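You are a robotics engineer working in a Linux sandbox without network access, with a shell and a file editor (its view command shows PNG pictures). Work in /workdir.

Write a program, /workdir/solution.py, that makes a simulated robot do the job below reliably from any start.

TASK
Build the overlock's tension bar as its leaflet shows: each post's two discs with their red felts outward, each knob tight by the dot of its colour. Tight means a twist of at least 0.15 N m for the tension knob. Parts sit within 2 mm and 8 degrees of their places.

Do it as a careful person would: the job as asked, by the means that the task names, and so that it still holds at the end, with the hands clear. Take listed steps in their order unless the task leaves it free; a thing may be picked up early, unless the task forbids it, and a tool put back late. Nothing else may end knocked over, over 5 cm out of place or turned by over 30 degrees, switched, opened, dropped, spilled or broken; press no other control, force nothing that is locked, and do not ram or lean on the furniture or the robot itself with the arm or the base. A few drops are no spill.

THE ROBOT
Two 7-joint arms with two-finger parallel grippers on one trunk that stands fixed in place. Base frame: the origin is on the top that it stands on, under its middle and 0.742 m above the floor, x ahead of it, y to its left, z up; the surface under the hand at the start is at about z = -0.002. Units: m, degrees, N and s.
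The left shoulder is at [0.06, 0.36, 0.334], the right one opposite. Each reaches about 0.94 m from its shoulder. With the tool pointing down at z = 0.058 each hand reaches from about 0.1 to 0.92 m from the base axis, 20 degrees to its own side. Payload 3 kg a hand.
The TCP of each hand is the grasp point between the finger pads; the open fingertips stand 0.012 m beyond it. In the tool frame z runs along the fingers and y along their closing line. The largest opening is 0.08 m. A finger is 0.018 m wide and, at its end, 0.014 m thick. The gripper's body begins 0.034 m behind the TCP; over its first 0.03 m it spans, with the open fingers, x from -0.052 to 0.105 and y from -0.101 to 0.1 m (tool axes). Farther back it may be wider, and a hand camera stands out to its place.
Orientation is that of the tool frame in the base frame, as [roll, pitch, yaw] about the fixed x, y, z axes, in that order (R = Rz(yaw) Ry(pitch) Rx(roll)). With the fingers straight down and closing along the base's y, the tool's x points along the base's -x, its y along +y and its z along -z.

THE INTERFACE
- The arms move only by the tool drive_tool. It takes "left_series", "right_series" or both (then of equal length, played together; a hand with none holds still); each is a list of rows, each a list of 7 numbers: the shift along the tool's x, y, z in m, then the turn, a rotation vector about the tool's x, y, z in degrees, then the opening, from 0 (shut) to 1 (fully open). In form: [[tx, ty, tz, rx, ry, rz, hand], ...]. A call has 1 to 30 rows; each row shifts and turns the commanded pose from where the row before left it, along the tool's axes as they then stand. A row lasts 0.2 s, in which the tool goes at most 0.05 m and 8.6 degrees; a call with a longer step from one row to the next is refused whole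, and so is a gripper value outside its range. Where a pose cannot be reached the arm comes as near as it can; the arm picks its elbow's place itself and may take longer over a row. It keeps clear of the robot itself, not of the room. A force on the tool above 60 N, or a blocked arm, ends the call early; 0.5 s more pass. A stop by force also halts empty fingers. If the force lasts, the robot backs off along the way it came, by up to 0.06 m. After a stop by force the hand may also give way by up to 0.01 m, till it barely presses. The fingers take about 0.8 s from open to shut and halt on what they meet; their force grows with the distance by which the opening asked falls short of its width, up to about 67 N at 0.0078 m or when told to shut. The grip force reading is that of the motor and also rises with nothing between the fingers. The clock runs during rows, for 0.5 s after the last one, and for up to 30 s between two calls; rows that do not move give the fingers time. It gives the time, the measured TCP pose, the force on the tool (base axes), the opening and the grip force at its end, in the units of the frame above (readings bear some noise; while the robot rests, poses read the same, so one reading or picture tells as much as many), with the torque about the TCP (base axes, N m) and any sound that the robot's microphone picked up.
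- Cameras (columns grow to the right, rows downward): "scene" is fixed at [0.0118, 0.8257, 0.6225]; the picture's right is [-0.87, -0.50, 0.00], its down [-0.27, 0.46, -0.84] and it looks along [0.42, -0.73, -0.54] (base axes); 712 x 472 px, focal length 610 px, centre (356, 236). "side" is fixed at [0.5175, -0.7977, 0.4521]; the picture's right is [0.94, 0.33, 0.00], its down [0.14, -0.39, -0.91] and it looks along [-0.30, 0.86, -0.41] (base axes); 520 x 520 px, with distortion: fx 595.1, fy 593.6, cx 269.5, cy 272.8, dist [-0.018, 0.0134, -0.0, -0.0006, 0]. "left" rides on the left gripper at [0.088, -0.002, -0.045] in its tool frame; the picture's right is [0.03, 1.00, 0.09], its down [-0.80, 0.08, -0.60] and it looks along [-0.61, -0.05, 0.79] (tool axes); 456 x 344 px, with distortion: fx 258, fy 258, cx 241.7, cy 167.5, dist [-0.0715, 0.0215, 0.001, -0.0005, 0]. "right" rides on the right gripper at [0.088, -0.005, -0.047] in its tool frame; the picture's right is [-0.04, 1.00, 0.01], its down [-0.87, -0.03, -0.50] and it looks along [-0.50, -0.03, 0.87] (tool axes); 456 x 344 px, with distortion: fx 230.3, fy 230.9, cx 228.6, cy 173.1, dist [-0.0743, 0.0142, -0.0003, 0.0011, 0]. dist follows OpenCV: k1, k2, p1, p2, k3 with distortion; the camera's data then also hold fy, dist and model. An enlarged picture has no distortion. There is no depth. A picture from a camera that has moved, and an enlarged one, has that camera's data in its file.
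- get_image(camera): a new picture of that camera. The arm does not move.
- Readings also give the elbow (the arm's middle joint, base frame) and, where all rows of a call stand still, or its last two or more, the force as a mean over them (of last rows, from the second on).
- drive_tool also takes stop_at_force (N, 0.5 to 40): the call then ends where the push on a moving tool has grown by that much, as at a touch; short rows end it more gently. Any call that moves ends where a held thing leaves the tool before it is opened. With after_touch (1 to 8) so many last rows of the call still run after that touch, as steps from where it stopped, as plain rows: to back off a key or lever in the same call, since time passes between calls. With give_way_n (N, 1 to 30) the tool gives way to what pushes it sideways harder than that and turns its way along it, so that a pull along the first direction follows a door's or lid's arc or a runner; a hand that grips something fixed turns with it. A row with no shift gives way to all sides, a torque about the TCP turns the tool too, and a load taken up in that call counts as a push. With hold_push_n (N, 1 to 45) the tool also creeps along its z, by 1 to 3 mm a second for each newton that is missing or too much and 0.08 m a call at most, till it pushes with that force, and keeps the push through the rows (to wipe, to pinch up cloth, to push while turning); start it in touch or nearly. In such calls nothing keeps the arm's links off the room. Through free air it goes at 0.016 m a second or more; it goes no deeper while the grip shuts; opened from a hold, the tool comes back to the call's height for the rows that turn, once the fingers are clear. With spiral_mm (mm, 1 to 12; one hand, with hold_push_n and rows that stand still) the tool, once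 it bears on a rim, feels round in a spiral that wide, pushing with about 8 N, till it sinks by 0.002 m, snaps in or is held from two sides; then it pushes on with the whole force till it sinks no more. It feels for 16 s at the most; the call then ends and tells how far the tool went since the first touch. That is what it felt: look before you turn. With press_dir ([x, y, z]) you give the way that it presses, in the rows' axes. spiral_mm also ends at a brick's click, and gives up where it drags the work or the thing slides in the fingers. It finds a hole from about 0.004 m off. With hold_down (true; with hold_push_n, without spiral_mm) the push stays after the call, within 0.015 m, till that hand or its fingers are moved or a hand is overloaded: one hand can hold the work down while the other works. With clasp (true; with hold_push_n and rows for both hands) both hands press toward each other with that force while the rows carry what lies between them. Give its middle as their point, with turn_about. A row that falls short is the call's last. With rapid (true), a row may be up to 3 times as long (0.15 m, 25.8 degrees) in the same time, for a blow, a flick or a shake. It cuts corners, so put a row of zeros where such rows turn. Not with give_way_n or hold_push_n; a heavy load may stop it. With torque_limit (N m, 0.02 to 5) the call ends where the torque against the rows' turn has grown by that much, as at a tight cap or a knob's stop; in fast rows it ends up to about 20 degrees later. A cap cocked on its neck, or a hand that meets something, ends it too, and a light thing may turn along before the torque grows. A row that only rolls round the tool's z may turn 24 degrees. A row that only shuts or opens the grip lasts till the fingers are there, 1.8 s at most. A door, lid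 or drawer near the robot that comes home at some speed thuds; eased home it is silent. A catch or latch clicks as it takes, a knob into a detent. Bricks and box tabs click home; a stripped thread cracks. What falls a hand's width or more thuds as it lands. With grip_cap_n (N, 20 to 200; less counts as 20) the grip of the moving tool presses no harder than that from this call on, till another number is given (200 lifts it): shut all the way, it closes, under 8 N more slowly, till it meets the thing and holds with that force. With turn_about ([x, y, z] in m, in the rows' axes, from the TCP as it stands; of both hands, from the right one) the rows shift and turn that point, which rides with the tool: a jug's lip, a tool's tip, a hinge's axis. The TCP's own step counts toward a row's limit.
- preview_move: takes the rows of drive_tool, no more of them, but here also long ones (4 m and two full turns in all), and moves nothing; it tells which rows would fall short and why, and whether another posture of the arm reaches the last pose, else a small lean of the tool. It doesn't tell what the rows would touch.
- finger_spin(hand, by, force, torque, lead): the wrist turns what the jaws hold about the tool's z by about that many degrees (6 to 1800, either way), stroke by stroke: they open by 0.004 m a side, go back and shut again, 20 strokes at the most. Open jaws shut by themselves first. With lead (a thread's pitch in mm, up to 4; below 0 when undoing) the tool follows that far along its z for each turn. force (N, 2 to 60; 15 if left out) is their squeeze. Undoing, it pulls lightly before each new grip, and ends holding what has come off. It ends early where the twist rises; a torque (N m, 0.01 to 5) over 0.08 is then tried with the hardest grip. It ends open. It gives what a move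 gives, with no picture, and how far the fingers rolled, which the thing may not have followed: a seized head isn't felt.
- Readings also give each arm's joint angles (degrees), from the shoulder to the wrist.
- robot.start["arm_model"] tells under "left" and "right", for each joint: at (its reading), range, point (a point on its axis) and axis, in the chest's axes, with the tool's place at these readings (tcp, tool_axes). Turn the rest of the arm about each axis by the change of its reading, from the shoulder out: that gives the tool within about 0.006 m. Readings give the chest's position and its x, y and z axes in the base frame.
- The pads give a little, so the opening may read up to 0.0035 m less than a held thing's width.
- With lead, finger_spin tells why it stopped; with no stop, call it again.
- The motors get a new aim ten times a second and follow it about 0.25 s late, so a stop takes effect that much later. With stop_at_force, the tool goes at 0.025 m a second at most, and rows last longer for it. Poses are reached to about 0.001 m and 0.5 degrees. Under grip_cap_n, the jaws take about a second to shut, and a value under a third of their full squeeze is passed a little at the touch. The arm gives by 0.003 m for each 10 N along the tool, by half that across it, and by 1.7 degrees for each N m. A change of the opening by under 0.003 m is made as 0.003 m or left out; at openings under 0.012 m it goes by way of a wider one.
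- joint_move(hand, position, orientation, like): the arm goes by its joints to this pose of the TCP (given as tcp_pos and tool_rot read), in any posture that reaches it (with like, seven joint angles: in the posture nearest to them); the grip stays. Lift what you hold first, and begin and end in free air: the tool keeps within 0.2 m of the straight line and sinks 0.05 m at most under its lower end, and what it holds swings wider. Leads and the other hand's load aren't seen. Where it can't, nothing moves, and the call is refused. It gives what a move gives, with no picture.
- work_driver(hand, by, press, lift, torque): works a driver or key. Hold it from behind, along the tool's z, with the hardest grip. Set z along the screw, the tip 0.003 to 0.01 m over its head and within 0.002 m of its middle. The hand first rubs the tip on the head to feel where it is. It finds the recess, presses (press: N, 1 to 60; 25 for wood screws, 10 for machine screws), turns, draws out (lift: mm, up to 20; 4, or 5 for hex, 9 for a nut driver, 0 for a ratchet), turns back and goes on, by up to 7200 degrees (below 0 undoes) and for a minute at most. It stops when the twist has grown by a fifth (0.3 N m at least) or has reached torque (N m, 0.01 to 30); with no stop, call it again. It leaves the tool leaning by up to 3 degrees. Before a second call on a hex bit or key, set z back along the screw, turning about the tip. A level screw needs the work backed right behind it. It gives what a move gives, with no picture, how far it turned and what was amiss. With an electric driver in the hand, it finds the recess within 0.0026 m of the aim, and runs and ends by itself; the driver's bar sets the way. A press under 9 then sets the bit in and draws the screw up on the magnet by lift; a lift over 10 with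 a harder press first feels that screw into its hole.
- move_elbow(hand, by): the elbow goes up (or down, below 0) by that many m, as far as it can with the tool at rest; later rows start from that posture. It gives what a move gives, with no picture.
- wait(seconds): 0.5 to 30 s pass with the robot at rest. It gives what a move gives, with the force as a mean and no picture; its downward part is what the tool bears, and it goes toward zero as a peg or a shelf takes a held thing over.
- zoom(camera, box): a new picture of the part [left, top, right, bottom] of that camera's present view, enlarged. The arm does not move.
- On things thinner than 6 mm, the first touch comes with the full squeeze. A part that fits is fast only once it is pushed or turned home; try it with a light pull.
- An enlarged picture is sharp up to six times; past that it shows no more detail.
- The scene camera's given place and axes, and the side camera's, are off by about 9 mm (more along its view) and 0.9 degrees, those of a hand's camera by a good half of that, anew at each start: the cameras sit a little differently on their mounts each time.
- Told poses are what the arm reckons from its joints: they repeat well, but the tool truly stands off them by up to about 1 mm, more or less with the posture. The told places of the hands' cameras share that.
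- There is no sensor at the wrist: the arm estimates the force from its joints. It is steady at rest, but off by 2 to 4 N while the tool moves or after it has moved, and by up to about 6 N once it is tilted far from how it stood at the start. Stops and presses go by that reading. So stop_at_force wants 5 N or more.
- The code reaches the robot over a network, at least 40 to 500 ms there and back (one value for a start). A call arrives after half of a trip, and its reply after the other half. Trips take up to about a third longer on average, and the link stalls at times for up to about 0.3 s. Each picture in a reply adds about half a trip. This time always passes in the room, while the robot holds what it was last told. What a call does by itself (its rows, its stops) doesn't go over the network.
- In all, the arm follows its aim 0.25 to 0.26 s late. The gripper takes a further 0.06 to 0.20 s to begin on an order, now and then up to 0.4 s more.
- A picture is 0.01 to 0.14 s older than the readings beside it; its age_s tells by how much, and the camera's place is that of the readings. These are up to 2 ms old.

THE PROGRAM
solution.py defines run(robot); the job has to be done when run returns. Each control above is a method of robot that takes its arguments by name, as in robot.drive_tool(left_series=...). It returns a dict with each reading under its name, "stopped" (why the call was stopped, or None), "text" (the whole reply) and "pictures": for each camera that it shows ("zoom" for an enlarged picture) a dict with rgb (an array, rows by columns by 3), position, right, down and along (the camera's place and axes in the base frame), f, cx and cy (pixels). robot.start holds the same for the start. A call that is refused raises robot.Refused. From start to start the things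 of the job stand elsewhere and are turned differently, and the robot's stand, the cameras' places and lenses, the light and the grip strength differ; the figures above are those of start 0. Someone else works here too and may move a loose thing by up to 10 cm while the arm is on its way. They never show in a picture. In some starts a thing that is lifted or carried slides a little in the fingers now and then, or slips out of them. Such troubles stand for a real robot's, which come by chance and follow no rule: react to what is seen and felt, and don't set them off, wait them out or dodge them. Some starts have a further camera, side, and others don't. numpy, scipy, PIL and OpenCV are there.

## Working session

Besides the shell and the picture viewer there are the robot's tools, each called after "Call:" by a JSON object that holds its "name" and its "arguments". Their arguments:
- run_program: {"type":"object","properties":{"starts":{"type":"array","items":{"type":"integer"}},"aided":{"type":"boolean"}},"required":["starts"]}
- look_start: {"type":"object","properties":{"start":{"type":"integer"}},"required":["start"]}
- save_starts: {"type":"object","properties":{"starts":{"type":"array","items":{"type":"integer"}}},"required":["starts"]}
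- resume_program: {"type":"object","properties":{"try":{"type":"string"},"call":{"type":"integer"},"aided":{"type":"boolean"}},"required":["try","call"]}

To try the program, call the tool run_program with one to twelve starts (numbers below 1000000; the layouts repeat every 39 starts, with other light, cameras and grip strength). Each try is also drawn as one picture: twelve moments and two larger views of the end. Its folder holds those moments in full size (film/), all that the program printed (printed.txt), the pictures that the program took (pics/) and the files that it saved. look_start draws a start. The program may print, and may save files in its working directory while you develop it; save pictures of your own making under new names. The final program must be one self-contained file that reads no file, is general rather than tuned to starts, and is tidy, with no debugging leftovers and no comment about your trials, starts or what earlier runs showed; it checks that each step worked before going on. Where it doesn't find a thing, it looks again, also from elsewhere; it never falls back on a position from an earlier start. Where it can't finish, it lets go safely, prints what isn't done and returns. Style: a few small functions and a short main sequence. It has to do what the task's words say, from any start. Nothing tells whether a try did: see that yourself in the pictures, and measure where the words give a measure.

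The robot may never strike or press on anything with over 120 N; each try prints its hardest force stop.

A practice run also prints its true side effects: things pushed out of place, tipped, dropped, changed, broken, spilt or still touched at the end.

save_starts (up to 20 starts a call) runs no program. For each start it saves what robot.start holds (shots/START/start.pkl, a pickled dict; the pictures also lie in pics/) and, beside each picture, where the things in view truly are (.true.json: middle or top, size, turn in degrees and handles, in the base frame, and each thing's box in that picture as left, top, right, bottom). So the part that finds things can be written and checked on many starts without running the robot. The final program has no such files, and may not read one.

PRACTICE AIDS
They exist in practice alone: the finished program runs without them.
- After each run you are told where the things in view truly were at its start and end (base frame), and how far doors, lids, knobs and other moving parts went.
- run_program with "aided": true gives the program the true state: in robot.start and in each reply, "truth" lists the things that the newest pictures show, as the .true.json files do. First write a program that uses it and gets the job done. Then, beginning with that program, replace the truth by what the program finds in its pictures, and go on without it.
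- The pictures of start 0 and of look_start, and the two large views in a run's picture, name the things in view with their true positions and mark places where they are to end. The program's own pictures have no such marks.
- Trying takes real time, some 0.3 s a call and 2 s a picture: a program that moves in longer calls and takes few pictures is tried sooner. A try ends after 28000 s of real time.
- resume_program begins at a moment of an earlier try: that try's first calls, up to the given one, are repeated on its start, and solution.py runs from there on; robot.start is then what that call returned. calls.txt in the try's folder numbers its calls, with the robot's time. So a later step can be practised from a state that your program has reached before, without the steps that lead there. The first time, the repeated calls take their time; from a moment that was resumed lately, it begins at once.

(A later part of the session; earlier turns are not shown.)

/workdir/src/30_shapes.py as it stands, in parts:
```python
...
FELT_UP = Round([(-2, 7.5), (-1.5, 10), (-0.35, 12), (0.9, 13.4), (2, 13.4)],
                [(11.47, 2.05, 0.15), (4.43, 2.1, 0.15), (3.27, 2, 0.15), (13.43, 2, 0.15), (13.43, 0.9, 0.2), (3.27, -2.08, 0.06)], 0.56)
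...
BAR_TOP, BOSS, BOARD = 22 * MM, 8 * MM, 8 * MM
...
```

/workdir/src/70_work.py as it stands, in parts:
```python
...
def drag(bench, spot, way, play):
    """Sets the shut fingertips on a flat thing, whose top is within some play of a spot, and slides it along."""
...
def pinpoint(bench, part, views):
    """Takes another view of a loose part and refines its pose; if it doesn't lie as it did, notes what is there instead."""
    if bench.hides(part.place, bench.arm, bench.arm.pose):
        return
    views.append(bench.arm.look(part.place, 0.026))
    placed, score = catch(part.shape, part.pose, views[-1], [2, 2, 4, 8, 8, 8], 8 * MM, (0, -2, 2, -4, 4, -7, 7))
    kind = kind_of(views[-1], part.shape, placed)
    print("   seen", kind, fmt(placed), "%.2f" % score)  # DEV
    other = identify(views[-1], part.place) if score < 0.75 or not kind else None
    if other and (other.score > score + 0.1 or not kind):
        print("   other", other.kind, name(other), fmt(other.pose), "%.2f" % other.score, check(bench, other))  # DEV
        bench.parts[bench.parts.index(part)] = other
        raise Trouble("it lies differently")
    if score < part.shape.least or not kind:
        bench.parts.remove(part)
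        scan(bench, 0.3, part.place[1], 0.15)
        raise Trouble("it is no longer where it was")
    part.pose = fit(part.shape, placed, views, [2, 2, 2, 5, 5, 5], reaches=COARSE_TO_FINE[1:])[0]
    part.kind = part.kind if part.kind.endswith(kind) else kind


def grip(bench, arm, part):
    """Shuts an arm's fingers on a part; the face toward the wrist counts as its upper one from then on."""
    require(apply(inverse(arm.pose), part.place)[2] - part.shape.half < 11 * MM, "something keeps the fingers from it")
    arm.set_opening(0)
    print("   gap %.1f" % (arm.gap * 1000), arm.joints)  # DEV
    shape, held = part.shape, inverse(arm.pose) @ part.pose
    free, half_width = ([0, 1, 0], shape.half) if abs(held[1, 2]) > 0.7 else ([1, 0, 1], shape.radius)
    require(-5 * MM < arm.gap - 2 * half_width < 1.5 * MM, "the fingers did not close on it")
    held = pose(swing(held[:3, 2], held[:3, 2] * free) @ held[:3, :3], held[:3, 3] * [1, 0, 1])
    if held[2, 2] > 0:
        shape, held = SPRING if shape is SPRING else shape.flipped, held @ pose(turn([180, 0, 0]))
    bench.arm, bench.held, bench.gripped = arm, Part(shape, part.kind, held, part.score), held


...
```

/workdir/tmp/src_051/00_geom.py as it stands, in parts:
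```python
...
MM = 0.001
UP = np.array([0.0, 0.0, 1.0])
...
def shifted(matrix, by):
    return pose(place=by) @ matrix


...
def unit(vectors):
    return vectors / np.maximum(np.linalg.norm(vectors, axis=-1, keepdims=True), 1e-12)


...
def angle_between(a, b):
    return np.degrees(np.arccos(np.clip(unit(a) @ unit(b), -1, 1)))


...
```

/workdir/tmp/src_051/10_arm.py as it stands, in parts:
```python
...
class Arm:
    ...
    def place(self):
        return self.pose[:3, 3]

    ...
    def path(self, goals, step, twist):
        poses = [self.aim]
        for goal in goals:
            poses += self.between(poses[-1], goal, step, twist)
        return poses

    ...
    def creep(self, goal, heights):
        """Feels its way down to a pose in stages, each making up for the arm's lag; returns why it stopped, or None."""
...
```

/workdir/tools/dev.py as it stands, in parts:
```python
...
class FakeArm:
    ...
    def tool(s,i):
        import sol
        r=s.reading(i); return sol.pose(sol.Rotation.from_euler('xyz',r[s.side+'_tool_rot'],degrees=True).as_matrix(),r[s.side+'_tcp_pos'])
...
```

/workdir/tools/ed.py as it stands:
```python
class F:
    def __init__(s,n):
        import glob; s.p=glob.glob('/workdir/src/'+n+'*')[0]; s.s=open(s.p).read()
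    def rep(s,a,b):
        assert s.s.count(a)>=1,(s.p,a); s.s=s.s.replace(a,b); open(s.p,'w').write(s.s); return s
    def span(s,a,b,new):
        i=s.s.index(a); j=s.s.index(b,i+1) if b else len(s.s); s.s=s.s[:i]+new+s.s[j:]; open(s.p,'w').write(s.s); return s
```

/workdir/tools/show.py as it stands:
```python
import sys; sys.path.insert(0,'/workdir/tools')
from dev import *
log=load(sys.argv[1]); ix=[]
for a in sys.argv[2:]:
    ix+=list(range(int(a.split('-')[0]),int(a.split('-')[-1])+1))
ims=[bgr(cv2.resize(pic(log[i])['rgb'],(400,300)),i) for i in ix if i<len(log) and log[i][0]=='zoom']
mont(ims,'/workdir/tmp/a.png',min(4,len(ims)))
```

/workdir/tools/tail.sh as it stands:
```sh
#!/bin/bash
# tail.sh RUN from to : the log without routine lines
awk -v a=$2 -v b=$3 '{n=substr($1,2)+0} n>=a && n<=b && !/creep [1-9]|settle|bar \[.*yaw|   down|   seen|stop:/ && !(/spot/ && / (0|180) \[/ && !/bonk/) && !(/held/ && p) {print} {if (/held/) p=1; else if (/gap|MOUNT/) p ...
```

Call:
{"name": "run_program", "arguments": {"starts": [132,1,3,6,10,12,21,24], "aided": true}}

```text
start 132: the program ran to its end; ended at 2457 s after 1641 calls; force stops 1, the hardest at 60 N; side effects: none; picture: runs/052_start132/film.png
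truly, at the start (base frame, m): tension bar middle [0.302, -0.026, 0.022], turned 83.0 degrees; tension disc middle [0.287, -0.227, 0.011], turned -76.0 degrees; tension disc middle [0.376, -0.214, 0.011], turned -84.0 degrees; needle spring middle [0.337, 0.307, 0.008], turned 82.0 degrees; tension disc middle [0.383, -0.266, 0.011], turned -73.0 degrees; tension disc middle [0.294, -0.279, 0.011], turned -79.0 degrees; needle spring middle [0.303, 0.323, 0.008], turned 64.0 degrees; tension disc middle [0.302, -0.33, 0.011], turned -106.0 degrees; tension disc middle [0.391, -0.318, 0.011], turned 117.0 degrees; looper spring middle [0.423, 0.198, 0.008], turned -165.0 degrees; tension disc middle [0.398, -0.369, 0.011], turned -93.0 degrees; tension disc middle [0.309, -0.382, 0.011], turned -98.0 degrees; looper spring middle [0.426, 0.3, 0.008], turned -167.0 degrees; tension knob middle [0.388, 0.215, 0.009], turned -12.0 degrees; tension knob middle [0.46, -0.19, 0.001], turned 9.0 degrees; tension knob middle [0.405, -0.412, 0.001], turned 92.0 degrees
truly, at the end (base frame, m): tension bar middle [0.302, -0.026, 0.022], turned 82.0 degrees; tension disc middle [0.287, -0.118, 0.024], turned -80.0 degrees; tension disc middle [0.287, -0.118, 0.028], turned 150.0 degrees; needle spring middle [0.324, 0.331, 0.008], turned 82.0 degrees; tension disc middle [0.303, 0.005, 0.024], turned 55.0 degrees; tension disc middle [0.303, 0.005, 0.028], turned -141.0 degrees; needle spring middle [0.289, 0.347, 0.008], turned 63.0 degrees; tension disc middle [0.295, -0.056, 0.024], turned -140.0 degrees; tension disc middle [0.391, -0.318, 0.011], turned 117.0 degrees; looper spring middle [0.408, 0.222, 0.008], turned -166.0 degrees; tension disc middle [0.311,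 0.067, 0.024], turned -132.0 degrees; tension disc middle [0.295, -0.056, 0.028], turned 60.0 degrees; looper spring middle [0.412, 0.323, 0.008], turned -168.0 degrees; tension knob middle [0.373, 0.239, 0.009], turned -12.0 degrees; tension knob middle [0.46, -0.19, 0.001], turned 9.0 degrees; tension knob middle [0.405, -0.412, 0.001], turned 92.0 degrees
real 1925 s [1640 2450s] X MOUNTED

start 1: the program ran to its end; ended at 1329 s after 858 calls; force stops 0; side effects: none; picture: runs/052_start1/film.png
truly, at the start (base frame, m): tension bar middle [0.357, 0.027, 0.025], turned 19.0 degrees; tension disc middle [0.366, -0.109, 0.014], turned 96.0 degrees; tension disc middle [0.454, -0.086, 0.014], turned -69.0 degrees; needle spring middle [0.373, 0.476, 0.011], turned 123.0 degrees; tension disc middle [0.468, -0.137, 0.014], turned 79.0 degrees; tension disc middle [0.38, -0.159, 0.014], turned 97.0 degrees; needle spring middle [0.263, 0.34, 0.011], turned 11.0 degrees; tension disc middle [0.393, -0.21, 0.014], turned -78.0 degrees; tension disc middle [0.481, -0.187, 0.014], turned 88.0 degrees; looper spring middle [0.238, 0.312, 0.011], turned 134.0 degrees; tension disc middle [0.493, -0.237, 0.014], turned -60.0 degrees; tension disc middle [0.406, -0.259, 0.014], turned -85.0 degrees; looper spring middle [0.373, -0.315, 0.003], turned 39.0 degrees; tension knob middle [0.317, 0.403, 0.013], turned -24.0 degrees; tension knob middle [0.428, -0.082, 0.013], turned 36.0 degrees; tension knob middle [0.413, 0.309, 0.013], turned 106.0 degrees
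truly, at the end (base frame, m): tension bar middle [0.357, 0.027, 0.025], turned 19.0 degrees; tension disc middle [0.267, 0.0, 0.027], turned -94.0 degrees; tension disc middle [0.454, -0.088, 0.014], turned -68.0 degrees; needle spring middle [0.373, 0.476, 0.011], turned 123.0 degrees; tension disc middle [0.385, 0.04, 0.031], turned 11.0 degrees; tension disc middle [0.268, 0.001, 0.031], turned 100.0 degrees; needle spring middle [0.263, 0.34, 0.011], turned 11.0 degrees; tension disc middle [0.326, 0.02, 0.027], turned -74.0 degrees; tension disc middle [0.327, 0.02, 0.031], turned 166.0 degrees; looper spring middle [0.238, 0.312, 0.011], turned 134.0 degrees; tension disc middle [0.444, 0.06, 0.027], turned -25.0 degrees; tension disc middle [0.385, 0.04, 0.027], turned 133.0 degrees; looper spring middle [0.373, -0.315, 0.003], turned 39.0 degrees; tension knob middle [0.317, 0.403, 0.013], turned -24.0 degrees; tension knob middle [0.428, -0.083, 0.013], turned 36.0 degrees; tension knob middle [0.413, 0.309, 0.013], turned 106.0 degrees
real 1014 s [857 1324s] X MOUNTED

start 3: the program ran to its end; ended at 1510 s after 978 calls; force stops 0; side effects: none; picture: runs/052_start3/film.png
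truly, at the start (base frame, m): tension bar middle [0.25, 0.09, 0.028], turned 6.0 degrees; tension disc middle [0.352, -0.217, 0.016], turned -91.0 degrees; tension disc middle [0.442, -0.222, 0.016], turned -83.0 degrees; needle spring middle [0.226, 0.269, 0.013], turned -43.0 degrees; tension disc middle [0.439, -0.274, 0.016], turned -99.0 degrees; tension disc middle [0.349, -0.269, 0.016], turned -101.0 degrees; needle spring middle [0.347, 0.314, 0.013], turned -96.0 degrees; tension disc middle [0.346, -0.321, 0.016], turned 85.0 degrees; tension disc middle [0.436, -0.326, 0.016], turned -109.0 degrees; looper spring middle [0.372, 0.178, 0.013], turned -53.0 degrees; tension disc middle [0.433, -0.377, 0.016], turned 89.0 degrees; tension disc middle [0.343, -0.373, 0.016], turned 107.0 degrees; looper spring middle [0.3, -0.418, 0.005], turned 57.0 degrees; tension knob middle [0.409, 0.23, 0.015], turned 148.0 degrees; tension knob middle [0.348, 0.223, 0.015], turned 23.0 degrees; tension knob middle [0.292, 0.281, 0.015], turned 51.0 degrees
truly, at the end (base frame, m): tension bar middle [0.25, 0.09, 0.028], turned 6.0 degrees; tension disc middle [0.158, 0.083, 0.029], turned -77.0 degrees; tension disc middle [0.158, 0.082, 0.033], turned -46.0 degrees; needle spring middle [0.226, 0.269, 0.013], turned -43.0 degrees; tension disc middle [0.281, 0.096, 0.033], turned -61.0 degrees; tension disc middle [0.281, 0.097, 0.029], turned -71.0 degrees; needle spring middle [0.347, 0.314, 0.013], turned -96.0 degrees; tension disc middle [0.343, 0.103, 0.029], turned -153.0 degrees; tension disc middle [0.219, 0.089, 0.033], turned 89.0 degrees; looper spring middle [0.372, 0.178, 0.013], turned -53.0 degrees; tension disc middle [0.433, -0.377, 0.016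], turned 89.0 degrees; tension disc middle [0.219, 0.09, 0.029], turned 43.0 degrees; looper spring middle [0.3, -0.418, 0.005], turned 57.0 degrees; tension knob middle [0.409, 0.23, 0.015], turned 148.0 degrees; tension knob middle [0.348, 0.223, 0.015], turned 23.0 degrees; tension knob middle [0.292, 0.281, 0.015], turned 51.0 degrees
real 1142 s [977 1504s] X MOUNTED

start 6: the program ran to its end; ended at 1609 s after 1028 calls; force stops 0; side effects: none; picture: runs/052_start6/film.png
truly, at the start (base frame, m): tension bar middle [0.259, -0.081, 0.025], turned -178.0 degrees; tension disc middle [0.38, 0.34, 0.014], turned -111.0 degrees; tension disc middle [0.468, 0.323, 0.014], turned 77.0 degrees; needle spring middle [0.229, -0.217, 0.011], turned 175.0 degrees; tension disc middle [0.459, 0.273, 0.014], turned 86.0 degrees; tension disc middle [0.37, 0.289, 0.014], turned 86.0 degrees; needle spring middle [0.271, -0.395, 0.003], turned -17.0 degrees; tension disc middle [0.361, 0.238, 0.014], turned 76.0 degrees; tension disc middle [0.45, 0.222, 0.014], turned -113.0 degrees; looper spring middle [0.28, -0.276, 0.011], turned 66.0 degrees; tension disc middle [0.441, 0.171, 0.014], turned 58.0 degrees; tension disc middle [0.352, 0.187, 0.014], turned -84.0 degrees; looper spring middle [0.273, -0.316, 0.011], turned 5.0 degrees; tension knob middle [0.34, -0.379, 0.012], turned 136.0 degrees; tension knob middle [0.369, -0.299, 0.012], turned 10.0 degrees; tension knob middle [0.319, -0.204, 0.012], turned 57.0 degrees
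truly, at the end (base frame, m): tension bar middle [0.259, -0.081, 0.025], turned -178.0 degrees; tension disc middle [0.29, -0.083, 0.031], turned 83.0 degrees; tension disc middle [0.228, -0.086, 0.031], turned 23.0 degrees; needle spring middle [0.226, -0.222, 0.011], turned 175.0 degrees; tension disc middle [0.351, -0.082, 0.031], turned -130.0 degrees; tension disc middle [0.351, -0.082, 0.027], turned -129.0 degrees; needle spring middle [0.271, -0.395, 0.003], turned -17.0 degrees; tension disc middle [0.228, -0.085, 0.027], turned 69.0 degrees; tension disc middle [0.166, -0.088, 0.027], turned 70.0 degrees; looper spring middle [0.278, -0.28, 0.011], turned 66.0 degrees; tension disc middle [0.441, 0.171, 0.014], turned 58.0 degrees; tension disc middle [0.29, -0.083, 0.027], turned 177.0 degrees; looper spring middle [0.271, -0.32, 0.011], turned 5.0 degrees; tension knob middle [0.337, -0.383, 0.012], turned 136.0 degrees; tension knob middle [0.367, -0.303, 0.012], turned 10.0 degrees; tension knob middle [0.317, -0.208, 0.012], turned 58.0 degrees
real 1227 s [1027 1603s] X MOUNTED

start 10: the program ran to its end; ended at 1095 s after 681 calls; force stops 0; side effects: none; picture: runs/052_start10/film.png
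truly, at the start (base frame, m): tension bar middle [0.423, 0.02, 0.023], turned -108.0 degrees; tension disc middle [0.429, 0.35, 0.011], turned 91.0 degrees; tension disc middle [0.518, 0.335, 0.011], turned 67.0 degrees; needle spring middle [0.245, -0.18, 0.008], turned 85.0 degrees; tension disc middle [0.509, 0.283, 0.011], turned 87.0 degrees; tension disc middle [0.42, 0.299, 0.011], turned 68.0 degrees; needle spring middle [0.258, -0.217, 0.008], turned 88.0 degrees; tension disc middle [0.411, 0.247, 0.011], turned 72.0 degrees; tension disc middle [0.5, 0.233, 0.011], turned 89.0 degrees; looper spring middle [0.303, -0.218, 0.008], turned 91.0 degrees; tension disc middle [0.492, 0.181, 0.011], turned -121.0 degrees; tension disc middle [0.402, 0.196, 0.011], turned -111.0 degrees; looper spring middle [0.434, -0.307, 0.0], turned 106.0 degrees; tension knob middle [0.418, -0.206, 0.01], turned -75.0 degrees; tension knob middle [0.35, -0.285, 0.01], turned -100.0 degrees; tension knob middle [0.346, -0.204, 0.01], turned -70.0 degrees
truly, at the end (base frame, m): tension bar middle [0.426, 0.021, 0.023], turned -108.0 degrees; tension disc middle [0.458, 0.109, 0.024], turned -90.0 degrees; tension disc middle [0.439, 0.05, 0.024], turned -10.0 degrees; needle spring middle [0.245, -0.18, 0.008], turned 85.0 degrees; tension disc middle [0.401, -0.069, 0.024], turned 129.0 degrees; tension disc middle [0.425, 0.3, 0.011], turned 68.0 degrees; needle spring middle [0.258, -0.217, 0.008], turned 88.0 degrees; tension disc middle [0.419, -0.009, 0.028], turned 95.0 degrees; tension disc middle [0.504, 0.233, 0.011], turned 89.0 degrees; looper spring middle [0.303, -0.218, 0.008], turned 91.0 degrees; tension disc middle [0.42, -0.01, 0.024], turned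 99.0 degrees; tension disc middle [0.407, 0.197, 0.011], turned -111.0 degrees; looper spring middle [0.434, -0.307, 0.0], turned 106.0 degrees; tension knob middle [0.418, -0.206, 0.01], turned -75.0 degrees; tension knob middle [0.35, -0.285, 0.01], turned -100.0 degrees; tension knob middle [0.346, -0.204, 0.01], turned -70.0 degrees
real 833 s [680 1089s] X MOUNTED

start 12: the program ran to its end; ended at 751 s after 442 calls; force stops 0; side effects: none; picture: runs/052_start12/film.png
truly, at the start (base frame, m): tension bar middle [0.318, 0.05, 0.022], turned -16.0 degrees; tension disc middle [0.361, 0.331, 0.01], turned 64.0 degrees; tension disc middle [0.447, 0.304, 0.01], turned -122.0 degrees; needle spring middle [0.226, -0.273, 0.007], turned 100.0 degrees; tension disc middle [0.431, 0.254, 0.01], turned 71.0 degrees; tension disc middle [0.345, 0.281, 0.01], turned 67.0 degrees; needle spring middle [0.375, -0.234, 0.007], turned -87.0 degrees; tension disc middle [0.33, 0.231, 0.01], turned 85.0 degrees; tension disc middle [0.415, 0.204, 0.01], turned -123.0 degrees; looper spring middle [0.255, -0.225, 0.007], turned 90.0 degrees; tension disc middle [0.4, 0.154, 0.01], turned 62.0 degrees; tension disc middle [0.314, 0.182, 0.01], turned -107.0 degrees; looper spring middle [0.262, -0.178, 0.007], turned 50.0 degrees; tension knob middle [0.322, -0.397, 0.009], turned 49.0 degrees; tension knob middle [0.333, -0.202, 0.009], turned -144.0 degrees; tension knob middle [0.285, -0.312, 0.009], turned -73.0 degrees
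truly, at the end (base frame, m): tension bar middle [0.318, 0.05, 0.022], turned -16.0 degrees; tension disc middle [0.29, 0.062, 0.023], turned 62.0 degrees; tension disc middle [0.445, 0.308, 0.01], turned -122.0 degrees; needle spring middle [0.226, -0.273, 0.007], turned 100.0 degrees; tension disc middle [0.23, 0.08, 0.027], turned -125.0 degrees; tension disc middle [0.23, 0.079, 0.023], turned 65.0 degrees; needle spring middle [0.375, -0.234, 0.007], turned -87.0 degrees; tension disc middle [0.349, 0.044, 0.023], turned 51.0 degrees; tension disc middle [0.414, 0.209, 0.01], turned -124.0 degrees; looper spring middle [0.255, -0.225, 0.007], turned 90.0 degrees; tension disc middle [0.398, 0.159, 0.01], turned 62.0 degrees; tension disc middle [0.312, 0.186, 0.01], turned -108.0 degrees; looper spring middle [0.262, -0.178, 0.007], turned 50.0 degrees; tension knob middle [0.322, -0.397, 0.009], turned 49.0 degrees; tension knob middle [0.333, -0.202, 0.009], turned -144.0 degrees; tension knob middle [0.285, -0.312, 0.009], turned -73.0 degrees
real 571 s [441 744s] X MOUNTED

start 21: the program ran to its end; ended at 1779 s after 1051 calls; force stops 1, the hardest at 60 N; side effects: none; picture: runs/052_start21/film.png
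truly, at the start (base frame, m): tension bar middle [0.298, 0.067, 0.022], turned 133.0 degrees; tension disc middle [0.34, -0.142, 0.01], turned -72.0 degrees; tension disc middle [0.429, -0.134, 0.01], turned 82.0 degrees; needle spring middle [0.428, 0.366, 0.007], turned 16.0 degrees; tension disc middle [0.433, -0.186, 0.01], turned 82.0 degrees; tension disc middle [0.344, -0.194, 0.01], turned 106.0 degrees; needle spring middle [0.29, 0.395, 0.007], turned -175.0 degrees; tension disc middle [0.349, -0.246, 0.01], turned 115.0 degrees; tension disc middle [0.439, -0.238, 0.01], turned 78.0 degrees; looper spring middle [0.326, 0.252, 0.007], turned -109.0 degrees; tension disc middle [0.443, -0.29, 0.01], turned 107.0 degrees; tension disc middle [0.354, -0.298, 0.01], turned 114.0 degrees; looper spring middle [0.449, 0.28, 0.007], turned 94.0 degrees; tension knob middle [0.36, 0.308, 0.009], turned 82.0 degrees; tension knob middle [0.429, 0.44, 0.009], turned 37.0 degrees; tension knob middle [0.528, -0.295, 0.001], turned -85.0 degrees
truly, at the end (base frame, m): tension bar middle [0.297, 0.067, 0.022], turned 134.0 degrees; tension disc middle [0.316, 0.042, 0.023], turned 90.0 degrees; tension disc middle [0.436, -0.137, 0.01], turned 82.0 degrees; needle spring middle [0.428, 0.366, 0.007], turned 16.0 degrees; tension disc middle [0.36, -0.002, 0.027], turned -68.0 degrees; tension disc middle [0.23, 0.132, 0.023], turned 110.0 degrees; needle spring middle [0.29, 0.395, 0.007], turned -175.0 degrees; tension disc middle [0.359, -0.002, 0.023], turned -95.0 degrees; tension disc middle [0.274, 0.087, 0.027], turned 36.0 degrees; looper spring middle [0.326, 0.252, 0.007], turned -109.0 degrees; tension disc middle [0.273, 0.087, 0.023], turned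 111.0 degrees; tension disc middle [0.316, 0.043, 0.027], turned 81.0 degrees; looper spring middle [0.449, 0.28, 0.007], turned 94.0 degrees; tension knob middle [0.36, 0.308, 0.009], turned 82.0 degrees; tension knob middle [0.429, 0.44, 0.009], turned 37.0 degrees; tension knob middle [0.528, -0.295, 0.001], turned -85.0 degrees
real 1332 s [1050 1773s] X MOUNTED

start 24: the program ran to its end; ended at 2137 s after 1224 calls; force stops 0; side effects: none; picture: runs/052_start24/film.png
truly, at the start (base frame, m): tension bar middle [0.272, -0.032, 0.023], turned -85.0 degrees; tension disc middle [0.31, -0.273, 0.011], turned -58.0 degrees; tension disc middle [0.398, -0.254, 0.011], turned 111.0 degrees; needle spring middle [0.474, -0.267, 0.0], turned 57.0 degrees; tension disc middle [0.409, -0.304, 0.011], turned -66.0 degrees; tension disc middle [0.321, -0.323, 0.011], turned 91.0 degrees; needle spring middle [0.308, 0.232, 0.008], turned 86.0 degrees; tension disc middle [0.332, -0.375, 0.011], turned -82.0 degrees; tension disc middle [0.421, -0.355, 0.011], turned 89.0 degrees; looper spring middle [0.347, 0.341, 0.008], turned 97.0 degrees; tension disc middle [0.431, -0.406, 0.011], turned 113.0 degrees; tension disc middle [0.344, -0.426, 0.011], turned 81.0 degrees; looper spring middle [0.317, -0.195, 0.0], turned -70.0 degrees; tension knob middle [0.427, 0.253, 0.01], turned -59.0 degrees; tension knob middle [0.423, 0.37, 0.01], turned -109.0 degrees; tension knob middle [0.328, 0.292, 0.01], turned -29.0 degrees
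truly, at the end (base frame, m): tension bar middle [0.271, -0.032, 0.023], turned -85.0 degrees; tension disc middle [0.277, -0.062, 0.024], turned 131.0 degrees; tension disc middle [0.398, -0.254, 0.011], turned 111.0 degrees; needle spring middle [0.474, -0.267, 0.0], turned 57.0 degrees; tension disc middle [0.283, -0.124, 0.024], turned -105.0 degrees; tension disc middle [0.277, -0.063, 0.028], turned 122.0 degrees; needle spring middle [0.308, 0.232, 0.008], turned 86.0 degrees; tension disc middle [0.271, 0.0, 0.024], turned -113.0 degrees; tension disc middle [0.421, -0.355, 0.011], turned 89.0 degrees; looper spring middle [0.347, 0.341, 0.008], turned 97.0 degrees; tension disc middle [0.272, 0.0, 0.028], turned -152.0 degrees; tension disc middle [0.266, 0.061, 0.024], turned -17.0 degrees; looper spring middle [0.317, -0.195, 0.0], turned -70.0 degrees; tension knob middle [0.427, 0.253, 0.01], turned -59.0 degrees; tension knob middle [0.423, 0.37, 0.01], turned -109.0 degrees; tension knob middle [0.328, 0.292, 0.01], turned -29.0 degrees
real 1500 s [1223 2131s] X MOUNTED
```

```bash
cd /workdir; for r in runs/052*; do echo "== $r"; grep -E "\] (X |DRAG )" $r/out.txt | sed -E 's/^\[([0-9]+) [0-9]+s\] /\1 /; s/ \(array.*//; s/DRAG \[.*\] \[[^]]*\] (-?[0-9]+\.[0-9]).*/D\1/; s/X mount: /m:/; s/X stage: /s:/; s/something keeps the fingers from it/keeps/; s/the fingers did not close on it/noclose/; s/X MOUNTED/OK/; s/it lies differently/diff/' | cut -c1-70 | tr '\n' '|' | sed 's/|\([0-9]* X CASE\)/\n\1/g'; echo; done
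```

```text
== runs/052_start1
115 X CASE 2 dome|136 D-0.3|177 OK
177 X CASE 1 dome|198 D-0.2|217 m:keeps|229 m:noclose|237 D0.1|281 OK
281 X CASE 3 felt|315 D-0.2|375 m:keeps|472 OK
472 X CASE 0 dome|493 D-0.3|514 m:noclose|542 OK
542 X CASE 1 felt|563 D-0.9|602 OK
602 X CASE 2 felt|624 D0.1|676 OK
676 X CASE 3 dome|697 D-0.3|758 m:keeps|857 OK|
== runs/052_start10
107 X CASE 0 dome|129 D0.2|231 OK
231 X CASE 3 dome|264 D0.0|348 m:keeps|381 OK
381 X CASE 2 dome|402 D0.4|419 m:noclose|451 OK
451 X CASE 0 felt|472 D0.6|564 OK
564 X CASE 2 dome|586 D0.4|680 OK|
== runs/052_start12
111 X CASE 1 felt|133 D0.1|230 OK
230 X CASE 0 dome|251 D-0.4|284 OK
284 X CASE 3 dome|295 s:no hand can get there|296 s:no hand can get there|297 s:no hand can get there|298 s:no hand can get there|299 s:no hand can get there|300 s:no hand can get there|301 s:no hand can get there|302 s:no hand can get there|303 s:no hand can get there|304 s:no hand can get there|305 s:no hand can get there|306 s:no hand can get there|307 X FAIL X stage failed again and again
307 X CASE 1 felt|333 D-0.1|373 OK
373 X CASE 0 dome|395 D-0.1|441 OK|
== runs/052_start132
110 X CASE 2 dome|133 D7.2|147 m:keeps|156 m:keeps|165 D3.9|252 OK
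252 X CASE 0 dome|275 D-0.2|292 m:noclose|326 OK
326 X CASE 3 dome|345 D10.4|586 m:keeps|595 m:keeps|605 D-7.7|649 OK
649 X CASE 1 dome|670 D-0.7|686 m:noclose|699 m:noclose|708 D-0.5|751 OK
751 X CASE 3 dome|836 D21.7|933 OK
933 X CASE 2 dome|1027 D0.3|1114 m:noclose|1194 m:diff|1278 D-7.7|1381 OK
1381 X CASE 0 dome|1467 D0.7|1541 m:it slipped out of the fingers|1640 OK|
== runs/052_start21
112 X CASE 0 dome|134 D0.7|162 m:it is no longer where it was|194 OK
194 X CASE 2 dome|226 D-0.3|337 OK
337 X CASE 1 dome|358 D0.4|397 OK
397 X CASE 3 felt|417 D32.7|512 OK
512 X CASE 1 dome|532 D-0.0|620 m:noclose|680 m:diff|747 D-1.5|882 OK
882 X CASE 3 felt|902 D0.3|923 m:keeps|932 m:keeps|942 D0.6|986 OK
986 X CASE 2 felt|1008 D0.5|1050 OK|
== runs/052_start24
107 X CASE 2 felt|127 D0.3|216 OK
216 X CASE 0 dome|245 D0.2|264 m:noclose|275 m:noclose|284 D1.1|298 m:diff|331 OK
331 X CASE 1 dome|354 D0.3|377 m:keeps|386 m:keeps|394 D0.1|430 OK
430 X CASE 3 dome|451 D0.2|491 OK
491 X CASE 1 dome|513 D0.2|573 m:noclose|631 m:keeps|689 D3.4|754 m:noclose|830 m:keeps|885 D-8.5|948 m:diff|1042 OK
1042 X CASE 0 dome|1131 D-3.6|1223 OK|
== runs/052_start3
108 X CASE 0 dome|129 D0.4|148 m:noclose|158 m:noclose|167 D1.2|217 OK
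217 X CASE 3 felt|249 D0.4|303 m:keeps|359 m:keeps|417 D-0.2|515 OK
515 X CASE 1 felt|535 D0.1|628 OK
628 X CASE 2 dome|650 D0.1|670 m:noclose|681 m:noclose|693 D1.1|733 OK
733 X CASE 3 felt|755 D0.2|798 OK
798 X CASE 1 felt|821 D0.5|866 OK
866 X CASE 2 dome|887 D1.1|977 OK|
== runs/052_start6
106 X CASE 0 felt|127 D0.4|211 OK
211 X CASE 1 felt|232 D0.3|286 m:keeps|338 m:keeps|391 D-1.6|454 m:keeps|542 OK
542 X CASE 3 dome|563 D-0.0|574 m:diff|603 OK
603 X CASE 2 felt|624 D0.1|712 OK
712 X CASE 3 dome|733 D-0.1|852 OK
852 X CASE 0 dome|873 D0.3|966 OK
966 X CASE 2 felt|988 D0.2|1027 OK|
```

```bash
cd /workdir && grep -B4 -A2 "passed its limit" runs/052_start{132,21}/out.txt | sed 's/runs.052_start//; s/  */ /g' | cut -c1-220; grep -E "X CASE|DRAG " runs/052_start132/out.txt | sed 's/  */ /g' | cut -c1-150; tools/tail.sh runs/052_start24 560 1010 150 | grep -v "spot\|MOUNT\|tucked"
```

```text
132/out.txt-[289 449s] part [367.17 15.06 -5.92] ax [-0.2 -0.6] TRUE tension disc 0 [1.2 0.1 0.1]
132/out.txt-[290 452s] creep 14 [-0.14 -0.06 0.69]
132/out.txt-[291 454s] stop: stopped in row 7 (left hand): the force on the tool changed by as much as was asked; the commanded pose now lies on the row's line, as far along as th [368.7 14.4 5.2] [ 49.7 28.8 -1.3 136. 2
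132/out.txt-[291 454s] creep 0 [ 0.76 -0.66 6.79]
132/out.txt:[292 455s] stop: stopped in row 1 (left hand): the force on the tool passed its limit at 60 N (the readings are from after the stop); the commanded pose is now the mea [369.6 14.2 8.8] [ 49.7 28.2 -1.4 136.1 
132/out.txt-[292 455s] gap 0.0 [ 49.7 28.2 -1.4 136.1 20.9 23.6 -151.4]
132/out.txt-[292 455s] X mount: the fingers did not close on it
--
21/out.txt-[617 1003s] part [219.97 68.44 -6.98] ax [-0.4 -0.7] TRUE tension disc 0 [-0. 0.4 0. ]
21/out.txt-[618 1006s] creep 14 [0.28 0.4 0.35]
21/out.txt-[619 1008s] stop: stopped in row 7 (right hand): the force on the tool changed by as much as was asked; the commanded pose now lies on the row's line, as far along as t [219.2 68.5 4.7] [ 65.5 29.4 -4.1 140.6 
21/out.txt-[619 1008s] creep 0 [-0.22 0.6 7.35]
21/out.txt:[620 1009s] stop: stopped in row 1 (right hand): the force on the tool passed its limit at 60 N (the readings are from after the stop); the commanded pose is now the me [219.3 68.6 8.8] [ 64.5 28.7 -3. 141. -5
21/out.txt-[620 1009s] gap 0.0 [ 64.5 28.7 -3. 141. -59.1 1.7 76.1]
21/out.txt-[620 1009s] X mount: the fingers did not close on it
[110 109s] X CASE 2 dome (array([0.3441, 0.1124, 0.0144]), array([-0.1292, -0.9916, 0. ]))
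[133 164s] DRAG [ 0.3485 0.1461 -0.0036] [-0.0037 -0.0288 0. ] 7.230392325718 [ 47.3 38.2 11.8 117.2 -15.7 26.1 -34.4]
[165 236s] DRAG [ 0.347 0.1411 -0.004 ] [-0.0183 0.0238 0. ] 3.997922869709073 [ 46.3 38.4 12.5 117.8 -18.7 25.5 -31.6]
[252 358s] X CASE 0 dome (array([0.3617, 0.0153, 0.0143]), array([-0.9917, 0.1287, 0. ]))
[275 417s] DRAG [ 0.3954 0.0109 -0.0037] [-0.0288 0.0037 0. ] -0.21035142208451416 [ 18. 34.7 24.3 131.4 -40.4 21.4 -58. ]
[326 507s] X CASE 3 dome (array([ 0.3389, -0.1753, 0.0114]), array([ 0.1447, -0.9895, -0. ]))
[345 549s] DRAG [ 0.334 -0.1416 -0.0037] [ 0.0042 -0.0287 -0. ] 10.42870559598576 [ 49.1 36.5 10.5 119.8 -40. 23.8 94.1]
[605 876s] DRAG [ 0.3384 -0.142 0.0061] [ 0.0297 -0.0039 0. ] -7.76112726705061 [ 49.1 37.9 10.6 118.8 -15.6 24.5 -123.3]
[649 941s] X CASE 1 dome (array([0.2557, 0.0231, 0.0144]), array([ 0.9913, -0.1317, 0. ]))
[670 985s] DRAG [ 0.222 0.0275 -0.0036] [ 0.0287 -0.0038 0. ] -0.7111849729486749 [ 50.6 22.5 5.1 155.1 -36.6 3.3 61.8]
[708 1067s] DRAG [ 0.2497 0.026 -0.0034] [-0.0297 0.0039 0. ] -0.5208590675800234 [ 46.3 23.2 6.2 153.2 -35.3 4.3 71.9]
[751 1122s] X CASE 3 dome (array([ 0.3171, -0.1784, 0.0114]), array([ 0.1447, -0.9895, -0. ]))
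[836 1251s] DRAG [ 0.3122 -0.1448 -0.0041] [ 0.0042 -0.0287 -0. ] 21.742483226062568 [ 45.7 35. 16.1 121.4 -20.7 26.4 2.6]
[933 1393s] X CASE 2 dome (array([0.3397, 0.1124, 0.0137]), array([-0.1358, -0.9907, 0. ]))
[1027 1554s] DRAG [ 0.3443 0.1461 -0.0043] [-0.0039 -0.0287 0. ] 0.3278968316394737 [ 34.4 42.2 24.1 115.9 -34. 28.7 -21.8]
[1278 1886s] DRAG [0.3382 0.1145 0.0038] [0.0039 0.0297 0. ] -7.791522787248207 [ 32. 39.1 24.2 122.1 -35.8 26.1 9.3]
[1381 2037s] X CASE 0 dome (array([0.3699, 0.0717, 0.0133]), array([-0.991 , 0.1341, 0. ]))
[1467 2190s] DRAG [ 0.4036 0.0671 -0.0047] [-0.0287 0.0039 0. ] 0.7373537737354954 [ 21.3 28.1 13.4 141.7 -30.8 12.7 3.2]
[566 1010s] option left cost 3.4 (best 3.4) reach 0.47 lean 10 room 4.3 [ 0.4495 -53.9519 0.0002 -180. ]
[570 1023s] part [322.64 -3.29 -5.92] ax [ 1.1 -0.3] TRUE tension disc 0 [-0.4 0.7 0.1]
[572 1027s] creep 0 [ 0.49 -0.21 7.89]
[573 1029s] gap 0.0 [ 22.5 30.2 25.2 139.5 -15.9 20.5 -119.4]
[573 1029s] X mount: the fingers did not close on it
[626 1116s] option right cost 4.0 (best 4.0) reach 0.46 lean 10 room 3.6 [ 0.4395 53.1772 -0.0018 180. ]
[630 1126s] part [322.45 -7.79 -5.31] ax [ 0.3 -0.6] TRUE tension disc 0 [0.4 0.2 0.7]
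[631 1129s] X mount: something keeps the fingers from it
[685 1220s] option left cost 9.6 (best 9.6) reach 0.50 lean 20 room 5.1 [ 0.4518 -54.541 0.0098 -180. ]
[689 1234s] creep 0 [ 0.48 -0.07 11.45]
[689 1234s] DRAG [ 0.3257 -0.008 -0.0042] [0.0297 0.0039 0. ] 3.453883407093532 [ 18.5 32.2 29.1 135.1 -1.8 30.4 -132.6]
[690 1239s] DRAGGED 19.052336139417555 [-0.2, 0.3, 0.4]
[747 1329s] option right cost 6.2 (best 6.2) reach 0.46 lean 10 room 3.2 [ 0.4396 53.1299 0.0026 180. ]
[751 1339s] part [323.17 -7.4 -5.81] ax [ 0.8 -0.2] TRUE tension disc 0 [0.2 0.6 0.2]
[753 1344s] creep 0 [-0.43 0.7 7.98]
[754 1345s] gap 0.0 [ 56.7 26.2 -2.5 140.4 26. 21.2 -150.5]
[754 1345s] X mount: the fingers did not close on it
[824 1427s] option right cost 8.4 (best 8.4) reach 0.46 lean 10 room 2.0 [ 0.4406 53.4755 0.0006 180. ]
[828 1458s] part [321.6 -5.81 -5.69] ax [ 0.7 -0.3] TRUE tension disc 0 [-0.4 0.2 0.3]
[830 1462s] creep 0 [0.54 0.01 8.86]
[830 1462s] X mount: something keeps the fingers from it
[882 1546s] option right cost 1.1 (best 1.1) reach 0.44 lean 0 room 6.5 [ 0.4401 53.0522 0.0199 0. ]
[885 1556s] creep 0 [ 0.05 -0.33 -0.56]
[885 1556s] DRAG [ 0.3247 -0.0083 0.0079] [0.0297 0.0039 0. ] -8.56025712505704 [ 57.3 25.4 -2.9 145.3 6.8 9.6 48.3]
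[886 1562s] DRAGGED 16.452336139417557 [-0.1, 0.7, 2.7]
[946 1640s] option left cost 1.0 (best 1.0) reach 0.47 lean 14 room 10.3 [ 0.4613 -51.7397 0.0045 -149.8814]
[948 1652s] X mount: it lies differently
[999 1722s] option right cost 0.3 (best 0.3) reach 0.45 lean 0 room 11.8 [ 0.4537 51.1458 0.0105 165. ]
[1003 1739s] part [345.77 -3.48 -5.8 ] ax [ 0.5 -0.4] TRUE tension disc 0 [-0.2 0.5 0.2]
[1005 1743s] creep 0 [ 0.03 -0.32 7.5 ]
[1006 1746s] gap 23.9 [ 61.3 28. -6.9 141.6 16.2 11.3 -125.8]
[1008 1748s] held [-0.03 -0.07 10.5 ] ax [1.2 0. ] 0.84
```

```bash
cd /workdir && cat > tmp/e.py <<'EOF'
import sys; sys.path.insert(0,'tools')
from ed import F
f=F('70')
f.rep('''whose top is within some play of a spot, and''','''whose top is at a spot or some play above it, and''')
f.rep('''    arm.creep(shifted(tool, UP * -play), (2 * play, 0))
''','''    arm.creep(shifted(tool, UP * -3 * MM), (play + 4.5 * MM, 0))
''')
f.rep('''    drag(bench, place + (3 * way + 2 * UP) * MM, 0.03 * way, 8 * MM)
''','''    drag(bench, np.r_[place[:2], bench.table + 2 * FELT_UP.half] + 4 * MM * way, 0.03 * way, BOARD + 2 * MM)
''')
EOF
python3 tmp/e.py; tools/tail.sh runs/052_start132 120 200 150 | grep -v "spot\|MOUNT\|tucked" | head -30;  python3 tools/show.py runs/052_start132 141-146 159-161
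```

```text
[120 134s] gap 25.5 [ 42.2 47.5 27. 105.2 -34.5 35.6 -29.6]
[122 136s] held [-0.21 0.11 4.15] ax [-0. -0.2] 0.90
[123 136s] option left cost 0.3 (best 0.3) reach 0.36 lean 0 room 15.6 [ 0.3608 -37.0677 0.006 -75. ]
[126 144s] creep 0 [ 0.45 -0.05 5.78]
[130 152s] option right cost 0.0 (best 0.0) reach 0.58 lean 0 room 20.8 [ 0.5828 60.3255 0.0084 105. ]
[133 164s] creep 0 [-0.11 0.06 16.23]
[133 164s] DRAG [ 0.3485 0.1461 -0.0036] [-0.0037 -0.0288 0. ] 7.230392325718 [ 47.3 38.2 11.8 117.2 -15.7 26.1 -34.4]
[134 170s] DRAGGED 20.030392325718 [0.5, 1.6, 1.3]
[142 182s] option left cost 0.3 (best 0.3) reach 0.36 lean 0 room 14.3 [ 0.3633 -37.7383 0.0018 -90. ]
[146 193s] part [348.45 138.16 -6.79] ax [-0.1 -0. ] TRUE tension disc 0 [ 0.5 0.2 -0.8]
[147 196s] X mount: something keeps the fingers from it
[150 200s] option left cost 0.5 (best 0.5) reach 0.36 lean 0 room 11.5 [ 0.3638 -37.5384 -0.0033 -135. ]
[154 206s] part [348.78 138.77 -6. ] ax [-0.6 -0.1] TRUE tension disc 0 [0.8 0.8 0. ]
[156 211s] creep 0 [ 0.12 -0.27 14.3 ]
[156 211s] X mount: something keeps the fingers from it
[162 225s] option right cost 0.0 (best 0.0) reach 0.58 lean 0 room 19.6 [ 0.5777 60.215 0.008 105. ]
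[165 236s] creep 0 [ 1.45 1.05 12. ]
[165 236s] DRAG [ 0.347 0.1411 -0.004 ] [-0.0183 0.0238 0. ] 3.997922869709073 [ 46.3 38.4 12.5 117.8 -18.7 25.5 -31.6]
[166 242s] DRAGGED 19.330392325718 [0.9, -4.3, 9.1]
```

View /workdir/tmp/a.png

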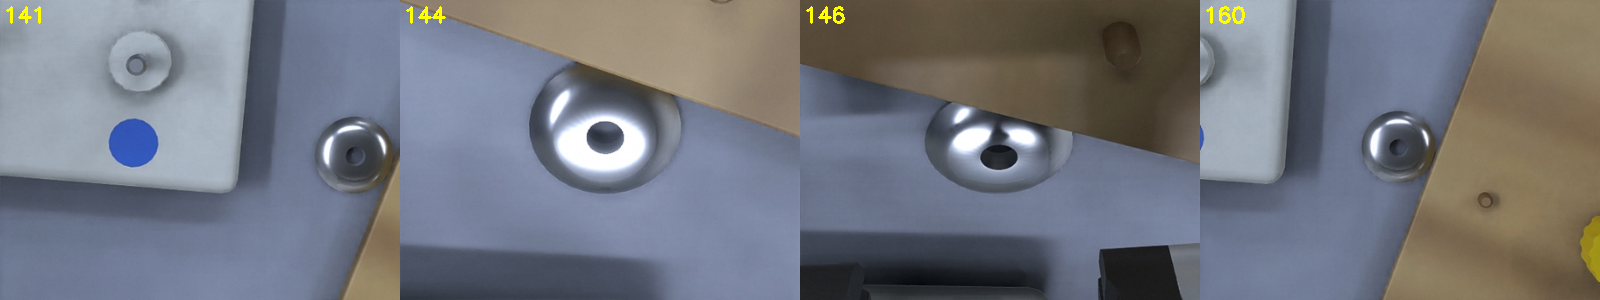

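```bash
cd /workdir && cat tools/dev.py; cat > tmp/e.py <<'EOF'
import sys; sys.path.insert(0,'tools')
from ed import F
f=F('70')
f.rep('''0.3 * angle_between(tool[:3, 2], -UP)) for arm''','''0.3 * angle_between(tool[:3, 2], -UP) + 4 * abs(tool[:3, 1] @ unit(way))) for arm''')
f.rep('''unrest - 15 * np.minimum(room, 0.08)''','''unrest - 6 * np.minimum(room, 0.07)''')
EOF
python3 tmp/e.py; sed -n 10,58p src/70_work.py
```

```text
import sys, glob, pickle, re, cv2, numpy as np
sys.path.insert(0,'/workdir/tools')
from mont import mont
np.set_printoptions(precision=3,suppress=True,linewidth=200)
def load(run):
    return pickle.load(open(run+'/log.pkl','rb'))
def pic(entry,cam='zoom'):
    p=entry[2]['pictures'][cam]; return dict(p,rgb=cv2.imdecode(np.frombuffer(p['rgb'],np.uint8),1))
def start_of(log):
    s=dict(log[0][2]); s['pictures']={k:pic(log[0],k) for k in s['pictures']}; return s
class Stub:
    def __init__(s,log): s.start=start_of(log)
def bgr(im,text=None):
    im=np.ascontiguousarray(im[:,:,::-1]); im=cv2.resize(im,(456,344)) if abs(im.shape[0]-344)>20 and text=='fit' else im
    if text: cv2.putText(im,str(text),(3,22),0,0.7,(0,255,255),2)
    return im
def source(upto='99'):
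    return ''.join(open(f).read() for f in sorted(glob.glob('/workdir/src/[0-9]*.py')) if f.split('/')[-1][:2]<=upto)
def module(upto='99'):
    open('/workdir/tmp/sol.py','w').write(source(upto)); sys.path.insert(0,'/workdir/tmp'); import sol; return sol
CAL0={'left':[0.314,-0.074,-0.589,-4.036,-0.079,-5.451,237.184,22.64,19.263,81.303],'right':[-0.101,0.384,-0.291,1.997,2.343,-4.327,236.893,22.243,19.324,81.015]}
def draw(v,pts,im=None,col=(0,255,0),k=1):
    if im is None: im=cv2.resize(bgr(v.rgb),None,fx=k,fy=k,interpolation=cv2.INTER_CUBIC)
    for p in v.project(pts).reshape(-1,2):
        if np.abs(p).max()<5000: cv2.circle(im,tuple(np.int32(((p+0.5)*k-0.5)*16)),12,col,-1,cv2.LINE_AA,4)
    return im
class FakeArm:
    def __init__(s,log,side,C=np.eye(4)):
        import sol
        s.log,s.side=log,side
        e=[e for e in log if side in e[2].get('pictures',{})][0]
        s.mount=sol.inverse(s.tool(0))@sol.told_pose(e[2]['pictures'][side]); s.camera=s.mount@C
    def reading(s,i):
        while 'left_tcp_pos' not in s.log[i][2]: i-=1
        return s.log[i][2]
    def tool(s,i):
        import sol
        r=s.reading(i); return sol.pose(sol.Rotation.from_euler('xyz',r[s.side+'_tool_rot'],degrees=True).as_matrix(),r[s.side+'_tcp_pos'])
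    def view(s,i):
        import sol
        s.gap=s.reading(i)[s.side+'_finger_gap']; return sol.View(pic(s.log[i]),s)
def cal(x):
    import sol
    x=np.array(x); return sol.pose(sol.turn(x[:3]),x[3:6]*0.001)
def fmt(P):
    return '%s ax %s'%((P[:3,3]*1000).round(2),np.degrees(np.arcsin(P[:2,2])).round(1))
DROP = 2.5 * MM
SEATING_TWIST, FINAL_TWIST = 0.15, 0.25


def drag(bench, spot, way, play):
    """Sets the shut fingertips on a flat thing, whose top is at a spot or some play above it, and slides it along."""
    tools = [pose(hanging(heading, pitch), spot) @ pose(place=[-8 * MM * (pitch < 0), 0, -12 * MM])
             for heading in HEADINGS for pitch in (0, -10, -20)]
    options = [(arm, tool, 0.3 * angle_between(tool[:3, 2], -UP) + 4 * abs(tool[:3, 1] @ unit(way))) for arm in bench.arms for tool in tools]
    tool, arm = approach(bench, options, 0, 0.04), bench.arm
    arm.opening = 0
    arm.go(*route(bench, arm, shifted(tool, UP * 0.04)))
    arm.creep(shifted(tool, UP * -3 * MM), (play + 4.5 * MM, 0))
    print("DRAG", spot, way, (arm.place[2] - tool[2, 3]) * 1000, arm.joints)  # DEV
    if arm.place[2] < tool[2, 3] + play:
        arm.move(shifted(arm.aim, UP * -3 * MM), shifted(arm.aim, way - UP * 3 * MM), step=1.5 * MM)
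    print("DRAGGED", (arm.place[2] - bench.table) * 1000, bench.robot.last[arm.side + "_wrist_force"])  # DEV
    arm.go(shifted(arm.aim, UP * 0.04), step=0.01)


def slide_board(bench, base):
    """Where a part lies too close to an arm's base to be taken, slides its board out a little."""
    places = np.array([part.place for part in bench.parts]).reshape(-1, 3) * [1, 1, 0]
    if length(places - base).min(initial=1) > 0.16:
        return
    nearest = places[length(places - base).argmin()]
    way = unit(nearest - base) * min(0.17 - length(nearest - base), 0.035)
    offsets = np.mgrid[-30:31:10, -30:31:10, 0:1].reshape(3, -1).T * MM
    around = places[length(places - nearest) < 0.19].mean(0) + offsets
    spot = around[(np.minimum(length(around[:, None] - places).min(1), 0.04) - 0.3 * length(offsets)).argmax()]
    drag(bench, spot + UP * (bench.table + BOARD), way, 3.5 * MM)
    for y in STRIPS:
        scan(bench, 0.3, y * np.sign(base[1]))


def draw_out(bench, place):
    """Slides a disc that the fingers can't take toward the side where the ground looks plain and nothing is in the way."""
    view, ways = look_down(bench, 0.3, place[1]).look(place, 0.055), ring(1)[:, 0]
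    colours = sample(view.logs, view.project(place + ways * np.arange(18, 50, 3)[:, None, None] * MM))
    unrest = ndimage.gaussian_filter1d(length(colours - np.median(colours[:4], (0, 1))).mean(0), 4, mode="wrap")
    room = length(((place + 0.03 * ways)[:, None] - bench.obstacles(bench.arm, place))[..., :2]).min(1)
    way = ways[(unrest - 6 * np.minimum(room, 0.07)).argmin()]
    drag(bench, np.r_[place[:2], bench.table + 2 * FELT_UP.half] + 4 * MM * way, 0.03 * way, BOARD + 2 * MM)
    scan(bench, 0.3, place[1])


def depth_for(shape):
    """How far beyond the TCP a part's middle is held, so that the fingertips stay above the pins of the boards."""
    return 3.5 * MM if shape in (FELT_UP, DOME_UP) else 19.5 * MM - shape.half
```

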